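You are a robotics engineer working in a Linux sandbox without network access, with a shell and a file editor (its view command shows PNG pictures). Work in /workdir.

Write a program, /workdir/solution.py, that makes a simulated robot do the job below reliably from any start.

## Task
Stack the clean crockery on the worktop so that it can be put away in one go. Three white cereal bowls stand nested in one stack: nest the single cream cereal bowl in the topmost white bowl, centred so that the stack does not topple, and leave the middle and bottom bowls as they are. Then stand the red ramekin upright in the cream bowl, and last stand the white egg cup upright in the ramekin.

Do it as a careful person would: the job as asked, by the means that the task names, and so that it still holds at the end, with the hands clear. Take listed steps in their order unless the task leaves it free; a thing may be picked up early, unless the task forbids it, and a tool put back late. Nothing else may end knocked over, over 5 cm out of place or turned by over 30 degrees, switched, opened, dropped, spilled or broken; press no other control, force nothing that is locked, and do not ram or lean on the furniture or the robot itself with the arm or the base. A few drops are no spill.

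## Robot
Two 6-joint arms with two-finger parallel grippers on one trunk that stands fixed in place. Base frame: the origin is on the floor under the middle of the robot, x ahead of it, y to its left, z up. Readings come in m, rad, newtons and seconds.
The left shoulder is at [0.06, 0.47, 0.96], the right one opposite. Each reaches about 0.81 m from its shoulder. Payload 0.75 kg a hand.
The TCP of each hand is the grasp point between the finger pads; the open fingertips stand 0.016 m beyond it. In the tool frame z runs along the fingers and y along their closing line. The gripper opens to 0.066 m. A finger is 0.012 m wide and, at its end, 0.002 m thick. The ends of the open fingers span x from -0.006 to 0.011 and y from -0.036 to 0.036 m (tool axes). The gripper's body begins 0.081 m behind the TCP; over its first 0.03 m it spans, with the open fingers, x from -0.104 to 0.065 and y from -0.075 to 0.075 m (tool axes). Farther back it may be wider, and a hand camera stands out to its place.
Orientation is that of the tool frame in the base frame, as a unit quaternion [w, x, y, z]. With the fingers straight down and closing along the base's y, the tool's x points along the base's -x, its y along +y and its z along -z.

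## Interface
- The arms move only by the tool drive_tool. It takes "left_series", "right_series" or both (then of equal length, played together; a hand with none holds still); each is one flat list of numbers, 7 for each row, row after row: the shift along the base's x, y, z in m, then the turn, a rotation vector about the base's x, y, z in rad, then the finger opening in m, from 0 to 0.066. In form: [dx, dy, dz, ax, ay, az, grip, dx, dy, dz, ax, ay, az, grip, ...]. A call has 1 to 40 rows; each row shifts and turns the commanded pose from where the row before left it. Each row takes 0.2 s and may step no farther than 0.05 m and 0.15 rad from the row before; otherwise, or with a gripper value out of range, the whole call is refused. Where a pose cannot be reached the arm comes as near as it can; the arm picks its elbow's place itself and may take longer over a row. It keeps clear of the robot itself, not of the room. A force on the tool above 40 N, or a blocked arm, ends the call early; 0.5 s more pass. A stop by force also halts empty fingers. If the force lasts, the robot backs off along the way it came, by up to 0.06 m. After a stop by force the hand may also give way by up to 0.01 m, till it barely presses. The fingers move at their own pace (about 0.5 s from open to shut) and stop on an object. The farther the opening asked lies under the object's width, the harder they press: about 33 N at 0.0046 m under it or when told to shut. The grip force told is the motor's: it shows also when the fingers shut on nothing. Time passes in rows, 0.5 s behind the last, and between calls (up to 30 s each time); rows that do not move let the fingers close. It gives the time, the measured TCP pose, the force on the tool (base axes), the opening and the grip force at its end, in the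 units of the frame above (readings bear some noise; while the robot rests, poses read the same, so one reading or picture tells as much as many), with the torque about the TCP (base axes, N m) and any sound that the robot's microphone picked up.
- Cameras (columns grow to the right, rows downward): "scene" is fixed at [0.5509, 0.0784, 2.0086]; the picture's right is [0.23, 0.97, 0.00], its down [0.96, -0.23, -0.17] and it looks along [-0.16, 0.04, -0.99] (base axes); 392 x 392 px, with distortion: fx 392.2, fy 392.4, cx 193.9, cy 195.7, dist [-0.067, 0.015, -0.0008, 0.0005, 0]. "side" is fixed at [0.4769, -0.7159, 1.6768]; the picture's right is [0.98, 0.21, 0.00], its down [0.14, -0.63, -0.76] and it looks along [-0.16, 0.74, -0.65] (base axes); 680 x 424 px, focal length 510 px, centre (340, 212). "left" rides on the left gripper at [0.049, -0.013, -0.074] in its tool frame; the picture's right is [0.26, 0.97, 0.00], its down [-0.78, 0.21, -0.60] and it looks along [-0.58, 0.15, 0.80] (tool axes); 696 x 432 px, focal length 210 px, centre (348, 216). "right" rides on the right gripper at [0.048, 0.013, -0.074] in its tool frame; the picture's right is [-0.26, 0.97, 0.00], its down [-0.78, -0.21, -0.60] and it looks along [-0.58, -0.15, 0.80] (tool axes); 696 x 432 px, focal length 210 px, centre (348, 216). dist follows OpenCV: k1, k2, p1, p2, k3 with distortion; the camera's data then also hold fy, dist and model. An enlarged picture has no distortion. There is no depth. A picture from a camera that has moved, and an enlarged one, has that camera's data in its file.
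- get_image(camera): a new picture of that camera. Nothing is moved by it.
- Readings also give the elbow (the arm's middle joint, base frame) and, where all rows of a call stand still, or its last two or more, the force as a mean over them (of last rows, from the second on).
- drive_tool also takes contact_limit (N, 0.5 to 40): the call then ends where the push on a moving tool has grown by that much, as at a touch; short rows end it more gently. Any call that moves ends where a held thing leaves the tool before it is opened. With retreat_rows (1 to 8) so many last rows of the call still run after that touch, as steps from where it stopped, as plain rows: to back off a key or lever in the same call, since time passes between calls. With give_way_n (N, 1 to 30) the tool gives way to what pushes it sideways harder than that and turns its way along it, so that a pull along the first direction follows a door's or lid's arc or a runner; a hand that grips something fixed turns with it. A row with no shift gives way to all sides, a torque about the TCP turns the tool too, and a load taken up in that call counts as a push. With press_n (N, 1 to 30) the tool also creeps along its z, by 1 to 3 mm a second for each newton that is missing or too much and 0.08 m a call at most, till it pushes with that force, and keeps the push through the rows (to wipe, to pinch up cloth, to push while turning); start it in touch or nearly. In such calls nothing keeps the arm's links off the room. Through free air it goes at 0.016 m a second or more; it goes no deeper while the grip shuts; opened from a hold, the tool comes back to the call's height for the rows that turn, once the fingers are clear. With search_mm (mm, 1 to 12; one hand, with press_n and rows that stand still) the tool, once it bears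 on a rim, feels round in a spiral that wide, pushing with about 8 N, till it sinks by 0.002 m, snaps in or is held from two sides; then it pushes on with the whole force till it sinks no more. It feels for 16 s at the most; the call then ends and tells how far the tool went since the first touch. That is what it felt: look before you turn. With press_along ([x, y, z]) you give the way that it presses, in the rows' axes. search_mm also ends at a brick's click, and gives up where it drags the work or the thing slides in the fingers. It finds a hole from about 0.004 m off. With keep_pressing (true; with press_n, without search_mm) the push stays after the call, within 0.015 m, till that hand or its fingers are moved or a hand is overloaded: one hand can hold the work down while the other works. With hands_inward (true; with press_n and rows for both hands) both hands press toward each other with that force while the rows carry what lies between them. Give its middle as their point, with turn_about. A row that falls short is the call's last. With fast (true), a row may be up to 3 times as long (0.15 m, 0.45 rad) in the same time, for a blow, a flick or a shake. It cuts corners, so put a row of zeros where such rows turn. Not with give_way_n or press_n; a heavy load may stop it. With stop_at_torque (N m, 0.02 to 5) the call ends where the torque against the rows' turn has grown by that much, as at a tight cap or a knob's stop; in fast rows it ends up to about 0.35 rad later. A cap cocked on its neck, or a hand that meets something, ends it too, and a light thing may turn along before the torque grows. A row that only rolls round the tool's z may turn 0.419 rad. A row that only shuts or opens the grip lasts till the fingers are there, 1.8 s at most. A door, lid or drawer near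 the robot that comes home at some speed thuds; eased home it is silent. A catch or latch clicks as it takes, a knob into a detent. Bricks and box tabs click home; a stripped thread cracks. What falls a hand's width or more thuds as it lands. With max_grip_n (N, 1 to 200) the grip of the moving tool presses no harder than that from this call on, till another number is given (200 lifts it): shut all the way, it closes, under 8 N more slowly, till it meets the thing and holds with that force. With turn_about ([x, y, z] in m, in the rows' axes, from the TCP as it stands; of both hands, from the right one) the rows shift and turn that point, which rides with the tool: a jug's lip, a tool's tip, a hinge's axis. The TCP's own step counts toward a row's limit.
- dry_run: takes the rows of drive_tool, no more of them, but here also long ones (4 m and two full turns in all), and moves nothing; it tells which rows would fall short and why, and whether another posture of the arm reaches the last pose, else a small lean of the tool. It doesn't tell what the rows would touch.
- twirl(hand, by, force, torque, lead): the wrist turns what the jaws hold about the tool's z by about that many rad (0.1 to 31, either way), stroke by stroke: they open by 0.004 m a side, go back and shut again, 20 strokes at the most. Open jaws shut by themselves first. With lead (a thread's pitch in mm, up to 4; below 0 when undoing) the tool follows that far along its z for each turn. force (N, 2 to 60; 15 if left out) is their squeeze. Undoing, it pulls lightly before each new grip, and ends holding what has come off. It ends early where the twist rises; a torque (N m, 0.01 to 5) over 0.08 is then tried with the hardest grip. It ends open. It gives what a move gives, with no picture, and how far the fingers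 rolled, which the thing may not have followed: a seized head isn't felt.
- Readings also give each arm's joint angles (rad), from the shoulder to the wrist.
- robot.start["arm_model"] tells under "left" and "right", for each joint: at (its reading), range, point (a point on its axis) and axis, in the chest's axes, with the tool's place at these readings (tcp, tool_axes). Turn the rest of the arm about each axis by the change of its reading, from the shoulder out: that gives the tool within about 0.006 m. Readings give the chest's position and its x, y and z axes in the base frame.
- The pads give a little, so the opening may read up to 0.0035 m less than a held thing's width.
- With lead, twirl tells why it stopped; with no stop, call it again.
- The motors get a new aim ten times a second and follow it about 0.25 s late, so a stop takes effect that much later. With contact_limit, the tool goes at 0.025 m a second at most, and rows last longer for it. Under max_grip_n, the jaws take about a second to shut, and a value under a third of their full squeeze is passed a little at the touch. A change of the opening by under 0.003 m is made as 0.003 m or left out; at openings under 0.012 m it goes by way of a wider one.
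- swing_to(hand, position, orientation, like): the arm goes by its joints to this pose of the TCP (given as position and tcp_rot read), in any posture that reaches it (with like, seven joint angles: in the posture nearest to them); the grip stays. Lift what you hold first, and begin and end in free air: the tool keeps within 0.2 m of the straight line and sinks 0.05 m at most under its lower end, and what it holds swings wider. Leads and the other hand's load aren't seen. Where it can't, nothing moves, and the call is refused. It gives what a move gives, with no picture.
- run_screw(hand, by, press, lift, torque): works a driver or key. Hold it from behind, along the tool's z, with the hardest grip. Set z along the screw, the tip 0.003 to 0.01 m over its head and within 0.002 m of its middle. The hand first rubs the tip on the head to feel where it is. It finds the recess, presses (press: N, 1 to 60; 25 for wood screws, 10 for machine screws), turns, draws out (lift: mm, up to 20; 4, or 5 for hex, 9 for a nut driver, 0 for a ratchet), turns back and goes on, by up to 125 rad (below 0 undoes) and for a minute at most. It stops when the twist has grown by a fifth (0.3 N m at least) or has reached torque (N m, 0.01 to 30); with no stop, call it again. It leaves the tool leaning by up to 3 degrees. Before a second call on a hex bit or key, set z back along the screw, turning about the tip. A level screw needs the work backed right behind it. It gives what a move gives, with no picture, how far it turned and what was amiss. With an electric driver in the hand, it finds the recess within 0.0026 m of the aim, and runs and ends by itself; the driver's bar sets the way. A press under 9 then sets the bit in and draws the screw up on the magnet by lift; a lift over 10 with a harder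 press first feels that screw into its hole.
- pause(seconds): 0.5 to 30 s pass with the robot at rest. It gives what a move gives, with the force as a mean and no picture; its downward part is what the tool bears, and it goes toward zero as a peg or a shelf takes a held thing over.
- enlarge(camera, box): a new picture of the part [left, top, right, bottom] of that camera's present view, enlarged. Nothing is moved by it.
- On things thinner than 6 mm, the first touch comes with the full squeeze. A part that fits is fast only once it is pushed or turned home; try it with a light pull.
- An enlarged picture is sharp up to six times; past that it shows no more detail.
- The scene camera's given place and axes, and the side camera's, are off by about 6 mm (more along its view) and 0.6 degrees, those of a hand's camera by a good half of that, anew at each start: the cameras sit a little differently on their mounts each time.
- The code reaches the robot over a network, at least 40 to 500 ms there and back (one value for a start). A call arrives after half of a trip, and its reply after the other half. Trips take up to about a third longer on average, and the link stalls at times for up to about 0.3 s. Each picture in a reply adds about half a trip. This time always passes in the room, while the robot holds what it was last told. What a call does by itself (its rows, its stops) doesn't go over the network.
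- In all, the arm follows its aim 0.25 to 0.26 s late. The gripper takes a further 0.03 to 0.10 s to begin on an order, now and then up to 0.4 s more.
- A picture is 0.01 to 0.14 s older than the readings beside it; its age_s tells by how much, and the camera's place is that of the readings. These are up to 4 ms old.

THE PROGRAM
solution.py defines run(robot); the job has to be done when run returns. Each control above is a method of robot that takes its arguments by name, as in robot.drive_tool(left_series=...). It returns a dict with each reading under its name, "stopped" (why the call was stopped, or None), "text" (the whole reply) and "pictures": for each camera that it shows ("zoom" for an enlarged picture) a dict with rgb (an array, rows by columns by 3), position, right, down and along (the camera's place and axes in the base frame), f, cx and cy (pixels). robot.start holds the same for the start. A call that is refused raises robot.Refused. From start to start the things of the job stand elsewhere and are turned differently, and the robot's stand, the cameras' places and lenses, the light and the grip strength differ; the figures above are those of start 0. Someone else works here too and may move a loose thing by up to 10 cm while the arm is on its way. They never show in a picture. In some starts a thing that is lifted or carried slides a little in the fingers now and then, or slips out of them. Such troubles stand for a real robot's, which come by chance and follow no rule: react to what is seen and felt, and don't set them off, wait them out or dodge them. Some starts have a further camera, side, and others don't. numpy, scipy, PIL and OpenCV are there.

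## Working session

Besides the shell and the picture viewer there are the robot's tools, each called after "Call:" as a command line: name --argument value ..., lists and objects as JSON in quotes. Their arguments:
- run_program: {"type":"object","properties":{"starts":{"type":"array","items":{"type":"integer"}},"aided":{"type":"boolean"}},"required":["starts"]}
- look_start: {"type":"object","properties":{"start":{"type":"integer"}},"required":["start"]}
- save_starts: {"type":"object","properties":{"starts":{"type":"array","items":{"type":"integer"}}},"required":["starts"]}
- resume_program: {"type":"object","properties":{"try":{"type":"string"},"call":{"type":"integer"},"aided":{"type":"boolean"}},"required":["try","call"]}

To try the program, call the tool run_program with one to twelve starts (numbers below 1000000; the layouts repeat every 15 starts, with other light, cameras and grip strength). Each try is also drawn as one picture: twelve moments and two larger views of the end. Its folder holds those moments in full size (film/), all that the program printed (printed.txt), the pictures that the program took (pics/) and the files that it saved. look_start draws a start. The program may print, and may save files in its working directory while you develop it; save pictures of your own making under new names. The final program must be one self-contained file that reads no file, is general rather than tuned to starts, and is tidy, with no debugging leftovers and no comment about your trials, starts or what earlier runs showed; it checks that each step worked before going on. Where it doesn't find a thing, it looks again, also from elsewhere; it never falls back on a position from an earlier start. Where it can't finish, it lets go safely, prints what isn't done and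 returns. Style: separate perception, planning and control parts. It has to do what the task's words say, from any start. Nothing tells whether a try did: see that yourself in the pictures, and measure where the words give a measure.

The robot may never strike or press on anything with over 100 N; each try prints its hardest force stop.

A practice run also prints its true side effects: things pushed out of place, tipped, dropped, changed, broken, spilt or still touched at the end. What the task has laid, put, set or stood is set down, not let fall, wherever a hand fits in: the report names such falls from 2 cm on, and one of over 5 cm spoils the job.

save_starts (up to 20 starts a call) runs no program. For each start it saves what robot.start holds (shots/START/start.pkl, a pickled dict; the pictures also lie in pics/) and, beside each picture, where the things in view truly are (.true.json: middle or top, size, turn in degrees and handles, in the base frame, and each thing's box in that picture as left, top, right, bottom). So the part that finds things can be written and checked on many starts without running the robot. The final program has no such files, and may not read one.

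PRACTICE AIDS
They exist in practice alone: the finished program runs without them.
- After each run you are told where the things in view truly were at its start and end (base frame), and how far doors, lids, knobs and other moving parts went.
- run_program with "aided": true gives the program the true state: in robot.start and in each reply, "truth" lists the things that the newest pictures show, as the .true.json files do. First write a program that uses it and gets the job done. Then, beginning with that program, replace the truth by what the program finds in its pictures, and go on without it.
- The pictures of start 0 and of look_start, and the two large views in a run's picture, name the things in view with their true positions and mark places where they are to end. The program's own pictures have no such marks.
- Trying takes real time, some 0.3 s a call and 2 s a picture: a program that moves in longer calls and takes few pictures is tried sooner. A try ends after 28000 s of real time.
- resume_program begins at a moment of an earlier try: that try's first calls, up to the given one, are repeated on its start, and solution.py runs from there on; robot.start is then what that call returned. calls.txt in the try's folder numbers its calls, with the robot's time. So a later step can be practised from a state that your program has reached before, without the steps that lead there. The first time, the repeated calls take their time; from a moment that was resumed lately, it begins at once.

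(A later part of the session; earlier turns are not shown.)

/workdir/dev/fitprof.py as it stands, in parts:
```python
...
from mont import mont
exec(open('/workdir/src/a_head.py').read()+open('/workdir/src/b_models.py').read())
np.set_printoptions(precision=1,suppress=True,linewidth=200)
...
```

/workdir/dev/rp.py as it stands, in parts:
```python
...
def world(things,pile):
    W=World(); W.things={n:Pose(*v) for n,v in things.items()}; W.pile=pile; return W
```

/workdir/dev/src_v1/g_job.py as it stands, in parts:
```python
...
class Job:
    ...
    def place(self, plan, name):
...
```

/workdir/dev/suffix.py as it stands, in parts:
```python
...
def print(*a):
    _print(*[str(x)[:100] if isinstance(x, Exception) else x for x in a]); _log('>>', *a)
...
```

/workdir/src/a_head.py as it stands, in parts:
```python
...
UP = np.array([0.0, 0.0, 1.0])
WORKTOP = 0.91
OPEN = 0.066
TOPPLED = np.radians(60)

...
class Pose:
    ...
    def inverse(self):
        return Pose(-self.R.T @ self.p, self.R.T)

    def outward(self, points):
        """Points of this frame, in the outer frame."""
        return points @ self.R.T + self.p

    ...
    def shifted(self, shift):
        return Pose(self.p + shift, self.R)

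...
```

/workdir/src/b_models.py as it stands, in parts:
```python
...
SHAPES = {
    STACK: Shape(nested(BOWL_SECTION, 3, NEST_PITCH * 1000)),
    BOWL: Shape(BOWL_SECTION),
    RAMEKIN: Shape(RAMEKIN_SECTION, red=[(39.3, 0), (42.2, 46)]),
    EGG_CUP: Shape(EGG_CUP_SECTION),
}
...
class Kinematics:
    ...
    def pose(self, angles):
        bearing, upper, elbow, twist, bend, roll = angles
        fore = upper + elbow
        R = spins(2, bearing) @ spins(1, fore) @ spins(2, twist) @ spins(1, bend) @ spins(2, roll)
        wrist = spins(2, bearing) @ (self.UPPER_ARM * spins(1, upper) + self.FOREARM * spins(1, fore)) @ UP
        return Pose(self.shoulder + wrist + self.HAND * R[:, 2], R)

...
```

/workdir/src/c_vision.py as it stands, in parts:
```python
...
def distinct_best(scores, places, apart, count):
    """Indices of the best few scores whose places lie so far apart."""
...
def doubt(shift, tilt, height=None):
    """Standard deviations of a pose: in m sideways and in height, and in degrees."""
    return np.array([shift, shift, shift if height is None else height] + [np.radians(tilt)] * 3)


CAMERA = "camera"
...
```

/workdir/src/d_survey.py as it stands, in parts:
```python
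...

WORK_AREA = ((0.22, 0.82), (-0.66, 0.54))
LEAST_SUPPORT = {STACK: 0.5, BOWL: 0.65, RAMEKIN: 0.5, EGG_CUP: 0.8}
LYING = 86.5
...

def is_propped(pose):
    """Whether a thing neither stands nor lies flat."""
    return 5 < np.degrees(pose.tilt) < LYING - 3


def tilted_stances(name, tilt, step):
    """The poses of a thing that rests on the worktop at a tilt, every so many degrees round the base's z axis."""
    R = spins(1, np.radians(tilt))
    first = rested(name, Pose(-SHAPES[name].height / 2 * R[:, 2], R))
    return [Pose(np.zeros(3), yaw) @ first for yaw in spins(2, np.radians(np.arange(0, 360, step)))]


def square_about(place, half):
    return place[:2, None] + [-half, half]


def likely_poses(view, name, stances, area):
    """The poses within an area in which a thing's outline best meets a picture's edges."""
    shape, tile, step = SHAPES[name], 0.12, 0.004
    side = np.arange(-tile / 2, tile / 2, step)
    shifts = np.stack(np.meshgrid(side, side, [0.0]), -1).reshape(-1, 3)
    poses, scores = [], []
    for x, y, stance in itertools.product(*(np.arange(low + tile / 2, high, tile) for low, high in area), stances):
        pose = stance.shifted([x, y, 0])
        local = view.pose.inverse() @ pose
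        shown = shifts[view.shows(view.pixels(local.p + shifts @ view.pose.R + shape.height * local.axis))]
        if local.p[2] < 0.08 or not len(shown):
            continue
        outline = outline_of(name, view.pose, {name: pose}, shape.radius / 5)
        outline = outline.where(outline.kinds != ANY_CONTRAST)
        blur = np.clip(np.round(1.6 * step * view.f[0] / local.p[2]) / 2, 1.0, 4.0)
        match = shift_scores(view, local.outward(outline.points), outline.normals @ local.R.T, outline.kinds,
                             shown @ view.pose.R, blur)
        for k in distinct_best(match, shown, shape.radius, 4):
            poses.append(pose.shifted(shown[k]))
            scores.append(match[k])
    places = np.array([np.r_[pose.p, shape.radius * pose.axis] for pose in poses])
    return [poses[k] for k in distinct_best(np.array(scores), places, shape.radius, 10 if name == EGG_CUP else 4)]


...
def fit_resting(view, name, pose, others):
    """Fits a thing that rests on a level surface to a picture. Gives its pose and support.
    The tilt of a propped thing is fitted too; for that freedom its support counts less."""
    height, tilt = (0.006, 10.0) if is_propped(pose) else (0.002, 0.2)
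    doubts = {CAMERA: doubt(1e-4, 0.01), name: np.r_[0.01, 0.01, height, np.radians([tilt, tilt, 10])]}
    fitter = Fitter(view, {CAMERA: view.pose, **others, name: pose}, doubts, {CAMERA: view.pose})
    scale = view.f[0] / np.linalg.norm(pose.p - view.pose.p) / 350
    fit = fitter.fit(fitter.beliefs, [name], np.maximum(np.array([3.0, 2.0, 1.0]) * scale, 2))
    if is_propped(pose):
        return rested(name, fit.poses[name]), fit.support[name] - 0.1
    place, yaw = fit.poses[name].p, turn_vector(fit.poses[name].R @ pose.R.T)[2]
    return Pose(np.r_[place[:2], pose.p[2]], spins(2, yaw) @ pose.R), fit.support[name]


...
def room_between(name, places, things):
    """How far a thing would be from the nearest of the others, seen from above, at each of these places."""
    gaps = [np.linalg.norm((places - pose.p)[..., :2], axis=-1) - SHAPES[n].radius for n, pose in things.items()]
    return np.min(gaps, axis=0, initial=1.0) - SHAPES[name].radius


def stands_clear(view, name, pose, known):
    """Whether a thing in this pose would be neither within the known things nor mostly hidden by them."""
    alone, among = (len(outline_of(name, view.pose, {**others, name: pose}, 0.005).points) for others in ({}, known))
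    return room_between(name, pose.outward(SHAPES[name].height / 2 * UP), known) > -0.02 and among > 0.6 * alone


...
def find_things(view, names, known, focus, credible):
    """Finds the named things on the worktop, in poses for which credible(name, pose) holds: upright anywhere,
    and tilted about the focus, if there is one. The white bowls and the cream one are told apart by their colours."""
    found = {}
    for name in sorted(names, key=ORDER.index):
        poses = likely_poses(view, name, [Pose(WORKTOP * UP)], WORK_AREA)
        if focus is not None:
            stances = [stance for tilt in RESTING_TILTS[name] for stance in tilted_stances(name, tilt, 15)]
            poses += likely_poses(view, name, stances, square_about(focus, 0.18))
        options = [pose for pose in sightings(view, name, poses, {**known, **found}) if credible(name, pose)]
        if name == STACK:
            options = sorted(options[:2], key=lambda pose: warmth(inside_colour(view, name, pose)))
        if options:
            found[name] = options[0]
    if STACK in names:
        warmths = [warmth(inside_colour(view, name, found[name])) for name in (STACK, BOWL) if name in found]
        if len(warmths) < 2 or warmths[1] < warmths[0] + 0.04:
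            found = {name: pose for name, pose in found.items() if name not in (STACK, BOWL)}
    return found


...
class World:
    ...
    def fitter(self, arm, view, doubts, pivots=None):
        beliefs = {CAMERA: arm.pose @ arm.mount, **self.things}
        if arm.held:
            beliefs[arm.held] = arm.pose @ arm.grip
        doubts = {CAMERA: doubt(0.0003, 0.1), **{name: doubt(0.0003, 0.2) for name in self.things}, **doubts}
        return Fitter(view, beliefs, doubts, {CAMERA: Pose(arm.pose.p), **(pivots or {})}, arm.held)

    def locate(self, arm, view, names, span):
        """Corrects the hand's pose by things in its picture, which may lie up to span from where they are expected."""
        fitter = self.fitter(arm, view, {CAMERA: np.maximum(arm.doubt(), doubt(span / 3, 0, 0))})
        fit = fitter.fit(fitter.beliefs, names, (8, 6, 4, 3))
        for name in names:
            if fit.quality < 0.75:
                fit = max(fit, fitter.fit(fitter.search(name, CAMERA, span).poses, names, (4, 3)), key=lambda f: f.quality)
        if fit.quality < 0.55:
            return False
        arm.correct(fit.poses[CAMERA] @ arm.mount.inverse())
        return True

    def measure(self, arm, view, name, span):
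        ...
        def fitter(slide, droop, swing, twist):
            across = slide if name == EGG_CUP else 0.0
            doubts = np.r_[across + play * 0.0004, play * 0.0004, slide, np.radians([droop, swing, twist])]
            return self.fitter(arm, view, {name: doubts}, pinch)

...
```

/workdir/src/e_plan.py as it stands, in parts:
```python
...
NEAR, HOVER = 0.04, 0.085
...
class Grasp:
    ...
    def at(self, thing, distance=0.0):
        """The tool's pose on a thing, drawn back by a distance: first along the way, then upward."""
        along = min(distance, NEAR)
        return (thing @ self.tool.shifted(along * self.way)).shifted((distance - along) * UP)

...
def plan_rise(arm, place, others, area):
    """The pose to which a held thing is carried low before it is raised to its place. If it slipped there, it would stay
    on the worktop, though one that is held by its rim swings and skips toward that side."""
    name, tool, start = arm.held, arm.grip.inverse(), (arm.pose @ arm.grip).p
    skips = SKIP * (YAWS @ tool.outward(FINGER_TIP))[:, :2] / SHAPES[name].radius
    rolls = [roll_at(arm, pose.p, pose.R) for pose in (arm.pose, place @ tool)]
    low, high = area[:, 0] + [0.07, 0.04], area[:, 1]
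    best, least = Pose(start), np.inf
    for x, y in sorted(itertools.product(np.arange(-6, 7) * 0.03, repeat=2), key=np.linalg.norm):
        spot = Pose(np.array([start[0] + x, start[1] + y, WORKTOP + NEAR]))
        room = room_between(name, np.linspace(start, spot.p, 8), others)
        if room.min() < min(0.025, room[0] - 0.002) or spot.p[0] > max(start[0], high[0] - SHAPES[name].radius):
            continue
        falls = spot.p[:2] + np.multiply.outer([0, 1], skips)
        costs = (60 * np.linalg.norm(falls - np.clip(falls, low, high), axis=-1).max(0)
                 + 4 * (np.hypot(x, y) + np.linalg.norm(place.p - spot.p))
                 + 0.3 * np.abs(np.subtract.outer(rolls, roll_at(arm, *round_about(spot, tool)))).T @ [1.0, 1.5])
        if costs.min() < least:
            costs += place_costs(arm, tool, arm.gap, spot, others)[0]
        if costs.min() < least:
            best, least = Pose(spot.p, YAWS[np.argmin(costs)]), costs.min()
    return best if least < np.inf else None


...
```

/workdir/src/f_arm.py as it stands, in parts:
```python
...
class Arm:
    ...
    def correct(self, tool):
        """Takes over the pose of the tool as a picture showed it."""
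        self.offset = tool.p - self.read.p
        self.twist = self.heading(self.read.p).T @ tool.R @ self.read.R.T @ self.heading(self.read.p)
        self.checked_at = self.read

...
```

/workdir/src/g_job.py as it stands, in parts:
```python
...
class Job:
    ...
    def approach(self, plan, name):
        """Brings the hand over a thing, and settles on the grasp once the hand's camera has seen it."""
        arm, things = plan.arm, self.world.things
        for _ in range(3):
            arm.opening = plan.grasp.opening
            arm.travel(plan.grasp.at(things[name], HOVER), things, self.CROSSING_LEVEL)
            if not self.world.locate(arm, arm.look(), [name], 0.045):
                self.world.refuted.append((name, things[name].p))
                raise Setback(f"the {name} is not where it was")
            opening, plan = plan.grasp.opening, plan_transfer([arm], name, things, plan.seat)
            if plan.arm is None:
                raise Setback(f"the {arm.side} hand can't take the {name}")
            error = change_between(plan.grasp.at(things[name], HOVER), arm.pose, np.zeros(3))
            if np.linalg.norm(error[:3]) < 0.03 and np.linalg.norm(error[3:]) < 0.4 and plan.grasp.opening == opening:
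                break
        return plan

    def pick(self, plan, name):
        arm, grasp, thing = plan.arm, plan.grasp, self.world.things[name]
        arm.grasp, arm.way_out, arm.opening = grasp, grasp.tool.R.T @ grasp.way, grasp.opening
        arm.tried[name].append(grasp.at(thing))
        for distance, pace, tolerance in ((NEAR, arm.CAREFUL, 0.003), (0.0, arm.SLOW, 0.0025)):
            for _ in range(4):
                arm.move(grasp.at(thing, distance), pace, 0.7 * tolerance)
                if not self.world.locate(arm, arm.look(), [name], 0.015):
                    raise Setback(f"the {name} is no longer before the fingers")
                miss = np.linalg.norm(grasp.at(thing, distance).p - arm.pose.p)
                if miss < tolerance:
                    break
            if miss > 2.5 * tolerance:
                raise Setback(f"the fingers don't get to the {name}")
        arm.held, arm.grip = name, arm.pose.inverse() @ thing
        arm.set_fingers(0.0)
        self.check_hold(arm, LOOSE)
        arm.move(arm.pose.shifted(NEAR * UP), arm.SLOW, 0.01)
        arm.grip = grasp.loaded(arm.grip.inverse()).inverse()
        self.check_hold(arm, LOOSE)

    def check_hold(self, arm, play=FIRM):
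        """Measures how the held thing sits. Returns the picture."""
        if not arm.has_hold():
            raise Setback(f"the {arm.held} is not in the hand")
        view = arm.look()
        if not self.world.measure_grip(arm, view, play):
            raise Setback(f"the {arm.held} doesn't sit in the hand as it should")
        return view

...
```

View /workdir/pics/v.png

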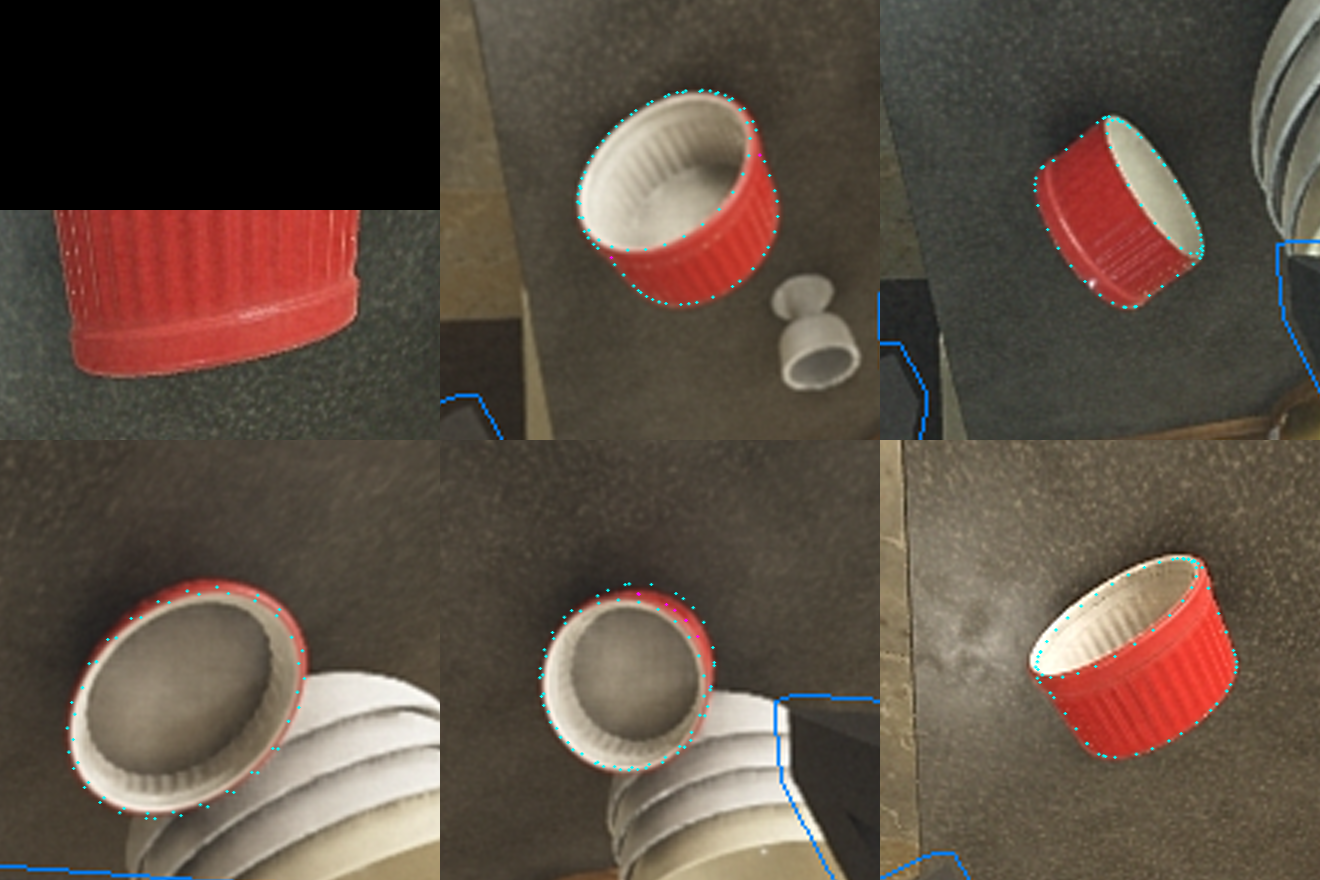

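```bash
cd /workdir; cat > /tmp/e7.py <<'E'
def sub(f,a,b):
    s=open(f).read(); assert s.count(a)==1,(f,a,s.count(a)); open(f,'w').write(s.replace(a,b))
f='src/d_survey.py'
sub(f,'''np.r_[pose.p, shape.radius * pose.axis] for pose in poses])
    return [poses[k] for k in distinct_best(np.array(scores), places, shape.radius, 10 if name == EGG_CUP else 4)]
''','''np.r_[pose.p, 3 * shape.radius * pose.axis] for pose in poses])
    count = 10 if name == EGG_CUP or len(stances) > 1 else 4
    return [poses[k] for k in distinct_best(np.array(scores), places, shape.radius, count)]
''')
sub(f,'''    fit = fitter.fit(fitter.beliefs, [name], np.maximum(np.array([3.0, 2.0, 1.0]) * scale, 2))
''','''    reaches = np.array([3.0, 2.0, 1.0]).repeat(2 if is_propped(pose) else 1)
    fit = fitter.fit(fitter.beliefs, [name], np.maximum(reaches * scale, 2))
''')
sub(f,'''    return place[:2, None] + [-half, half]
''','''    """The part of the work area within a square."""
    return np.clip(place[:2, None] + [-half, half], WORK_AREA[:, :1] - 0.06, WORK_AREA[:, 1:] + 0.06)
''')
sub(f,'WORK_AREA = ((0.22, 0.82), (-0.66, 0.54))','WORK_AREA = np.array([(0.22, 0.82), (-0.66, 0.54)])')
sub(f,'''[Pose(WORKTOP * UP)], WORK_AREA)
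''','''[Pose(WORKTOP * UP)], WORK_AREA if focus is None else square_about(focus, 0.3))
''')
sub(f,'''holds: upright anywhere,
    and tilted about the focus, if there is one. The''','''holds. About a focus, tilted ones
    are looked for too. The''')
E
python3 /tmp/e7.py; ./mk.sh; cd dev; python3 t39.py
```

```text
012_start10 73 true [ 400. -319.  956.] 70
   from 86 [ 398.9 -323.7  953.8] 86 0.49 True True
016_start2 44 true [ 506. -360.  953.] 88
   from 86 [ 493.5 -352.   953.8] 86 0.76 True True
   from 86 [ 491.2 -350.6  953.8] 86 0.44 True True
017_start6 71 true [ 524. -330.  953.] 87
   from 86 [ 511.6 -317.9  953.8] 86 0.47 True True
   from 86 [ 517.8 -319.4  953.8] 86 0.61 True True
019_start101 37 true [ 473. -129.  953.] 39
   from 52 [ 495.8 -138.   956.4] 52 0.67 True True
   from 35 [ 490.7 -138.7  953.4] 39 0.77 True True
   from 52 [ 488.2 -138.3  956.6] 53 0.75 True True
   from 70 [ 492.8 -137.5  957.1] 70 0.51 True True
   from 52 [ 493.4 -140.1  956.6] 53 0.49 True True
   from 52 [ 492.4 -138.5  956.7] 53 0.46 True True
   from 70 [ 494.9 -138.1  957.3] 68 0.45 True True
   from 52 [ 489.2 -139.9  956.2] 51 0.40 True True
   from 70 [ 494.3 -139.1  957.2] 69 0.44 True True
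019_start101 48 true [ 473. -129.  953.] 39
   from 0 [806.1   1.  933. ] 0 0.45 False True
   from 35 [ 490.1 -139.   954.1] 41 0.75 True True
   from 70 [ 490.5 -138.5  957.1] 70 0.43 True True
   from 52 [ 488.2 -140.4  955.5] 47 0.71 True True
   from 35 [ 497.4 -142.4  952.8] 37 0.60 True True
   from 52 [ 490.8 -141.8  956.2] 51 0.48 True True
   from 52 [ 489.5 -140.   956.5] 52 0.42 True True
   from 52 [ 492.2 -141.7  956.2] 50 0.46 True True
   from 70 [ 492.5 -139.6  957. ] 71 0.54 True True
   from 86 [ 493.7 -135.2  953.8] 86 0.52 True True
017_start5 30 true [ 389. -286.  954.] 87
   from 86 [ 384.9 -269.3  953.8] 86 0.68 True True
   from 70 [ 379.7 -272.4  954.5] 84 0.66 True True
```

View /workdir/pics/v.png

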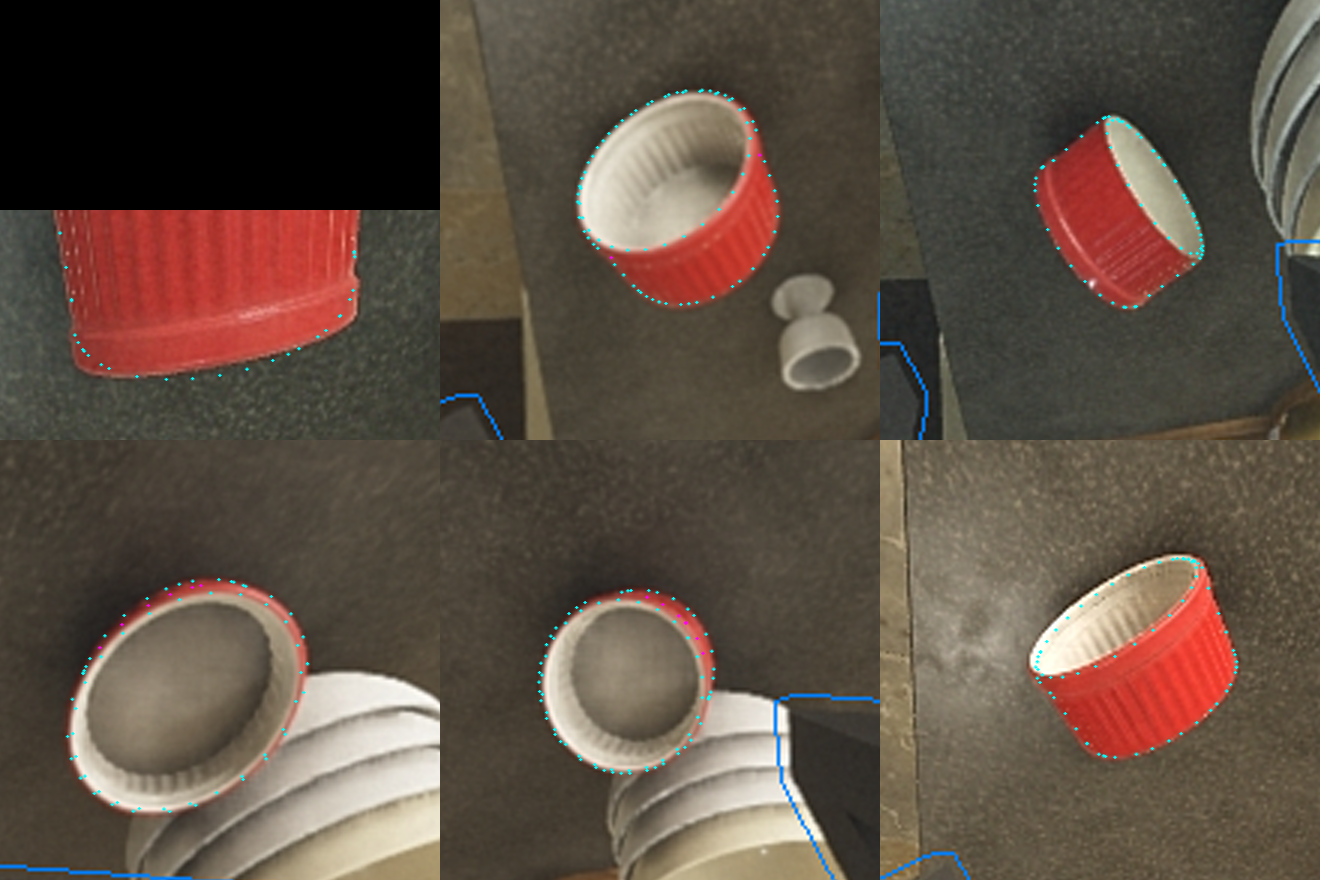

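```bash
cd /workdir; cat > /tmp/e8.py <<'E'
def sub(f,a,b):
    s=open(f).read(); assert s.count(a)==1,(f,a,s.count(a)); open(f,'w').write(s.replace(a,b))
f='src/d_survey.py'
sub(f,'''def tilted_stances(''','''def turn_doubt(pose):
    """How little is known of a resting thing's turn about the base's axes."""
    return np.radians([8, 8, 8] if is_propped(pose) else [0.2, 0.2, 8])


def tilted_stances(''')
sub(f,'''    height, tilt = (0.006, 10.0) if is_propped(pose) else (0.002, 0.2)
    doubts = {CAMERA: doubt(1e-4, 0.01), name: np.r_[0.01, 0.01, height, np.radians([tilt, tilt, 10])]}
''','''    doubts = {CAMERA: doubt(1e-4, 0.01), name: np.r_[0.01, 0.01, 0.006 if is_propped(pose) else 0.002, turn_doubt(pose)]}
''')
sub(f,'''    return 5 < np.degrees(pose.tilt) < LYING - 3
''','''    return UPRIGHT < pose.tilt < np.radians(LYING - 3)
''')
sub('src/a_head.py','TOPPLED = np.radians(60)','UPRIGHT, TOPPLED = np.radians([5, 60])')
sub(f,'''which may lie up to span from where they are expected."""
        fitter = self.fitter(arm, view, {CAMERA: np.maximum(arm.doubt(), doubt(span / 3, 0, 0))})
''','''which may lie up to span from where they are expected.
        The turn of a loose thing that isn't upright is corrected too."""
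        tilted = {name: self.things[name] for name in names if name not in self.pile and self.things[name].tilt > UPRIGHT}
        doubts = {name: np.r_[0.0003, 0.0003, 0.0003, turn_doubt(pose)] for name, pose in tilted.items()}
        fitter = self.fitter(arm, view, {CAMERA: np.maximum(arm.doubt(), doubt(span / 3, 0, 0)), **doubts},
                             {name: Pose(middle_of(name, pose)) for name, pose in tilted.items()})
''')
sub(f,'''        arm.correct(fit.poses[CAMERA] @ arm.mount.inverse())
''','''        arm.correct(fit.poses[CAMERA] @ arm.mount.inverse())
        self.things.update({name: fit.poses[name] for name in tilted})
''')
sub(f,'''room_between(name, pose.outward(SHAPES[name].height / 2 * UP), known)''','''room_between(name, middle_of(name, pose), known)''')
sub(f,'''def is_propped(pose):''','''def middle_of(name, pose):
    return pose.outward(SHAPES[name].height / 2 * UP)


def is_propped(pose):''')
f='src/g_job.py'
sub(f,'''        arm, grasp, thing = plan.arm, plan.grasp, self.world.things[name]
''','''        """Closes in on a thing step by step, with a look after each, grips it and lifts it clear."""
        arm, grasp, things = plan.arm, plan.grasp, self.world.things
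''')
s=open(f).read(); i=s.index('    def pick('); j=s.index('    def check_hold')
b=s[i:j].replace('grasp.at(thing','grasp.at(things[name]').replace('@ thing\n','@ things[name]\n').replace('arm.pose.shifted(NEAR * UP)','arm.pose.shifted(NEAR * (things[name].axis if things[name].tilt < TOPPLED else UP))')
open(f,'w').write(s[:i]+b+s[j:]); print(b)
sub('src/e_plan.py','''        costs = (60 * np.linalg.norm(falls - np.clip(falls, low, high), axis=-1).max(0)
''','''        astray = np.linalg.norm(falls - np.clip(falls, low, high), axis=-1) + np.maximum(-room_between(name, falls, others), 0) / 2
        costs = (60 * astray.max(0)
''')
sub('src/e_plan.py','''it would stay
    on the worktop, though one that is held by its rim swings and skips toward that side."""''','''it would land
    on free worktop, though one that is held by its rim swings and skips toward that side."""''')
sub('src/d_survey.py','np.linalg.norm((places - pose.p)[..., :2], axis=-1)','np.linalg.norm(places[..., :2] - pose.p[:2], axis=-1)')
E
python3 /tmp/e8.py; ./mk.sh; sed -n 50,58p runs/019_start101/calls.txt | cut -c1-150
```

```text
    def pick(self, plan, name):
        """Closes in on a thing step by step, with a look after each, grips it and lifts it clear."""
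        arm, grasp, things = plan.arm, plan.grasp, self.world.things
        arm.grasp, arm.way_out, arm.opening = grasp, grasp.tool.R.T @ grasp.way, grasp.opening
        arm.tried[name].append(grasp.at(things[name]))
        for distance, pace, tolerance in ((NEAR, arm.CAREFUL, 0.003), (0.0, arm.SLOW, 0.0025)):
            for _ in range(4):
                arm.move(grasp.at(things[name], distance), pace, 0.7 * tolerance)
                if not self.world.locate(arm, arm.look(), [name], 0.015):
                    raise Setback(f"the {name} is no longer before the fingers")
                miss = np.linalg.norm(grasp.at(things[name], distance).p - arm.pose.p)
                if miss < tolerance:
                    break
            if miss > 2.5 * tolerance:
                raise Setback(f"the fingers don't get to the {name}")
        arm.held, arm.grip = name, arm.pose.inverse() @ things[name]
        arm.set_fingers(0.0)
        self.check_hold(arm, LOOSE)
        arm.move(arm.pose.shifted(NEAR * (things[name].axis if things[name].tilt < TOPPLED else UP)), arm.SLOW, 0.01)
        arm.grip = grasp.loaded(arm.grip.inverse()).inverse()
        self.check_hold(arm, LOOSE)


50 100.9 s drive_tool
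51 101.0 s get_image
52 104.1 s drive_tool
53 105.4 s drive_tool
54 108.0 s drive_tool
55 111.8 s drive_tool
56 111.8 s get_image
57 115.9 s drive_tool
58 118.3 s drive_tool
```

```bash
cd /workdir; ls; wc -l src/*.py; cat mk.sh; ls runs | tail -30
```

```text
dev
mk.sh
pics
runs
shots
solution.py
src
start0
tools_list.py
   92 src/a_head.py
  206 src/b_models.py
  376 src/c_vision.py
  310 src/d_survey.py
  329 src/e_plan.py
  182 src/f_arm.py
  259 src/g_job.py
 1754 total
#!/bin/sh
cd /workdir
if [ "$1" = final ]; then cat src/*.py > solution.py; else cat src/*.py dev/suffix.py $1 > solution.py; fi
python3 -c "import solution"
014_start4
015_start12
015_start2
015_start5
016_start12
016_start2
016_start5
017_start12
017_start5
017_start6
018_start56
018_start57
018_start60
018_start61
018_start62
018_start64
018_start65
018_start66
018_start67
018_start68
018_start69
018_start71
019_start101
019_start75
019_start78
019_start82
019_start83
019_start86
019_start87
019_start98
```

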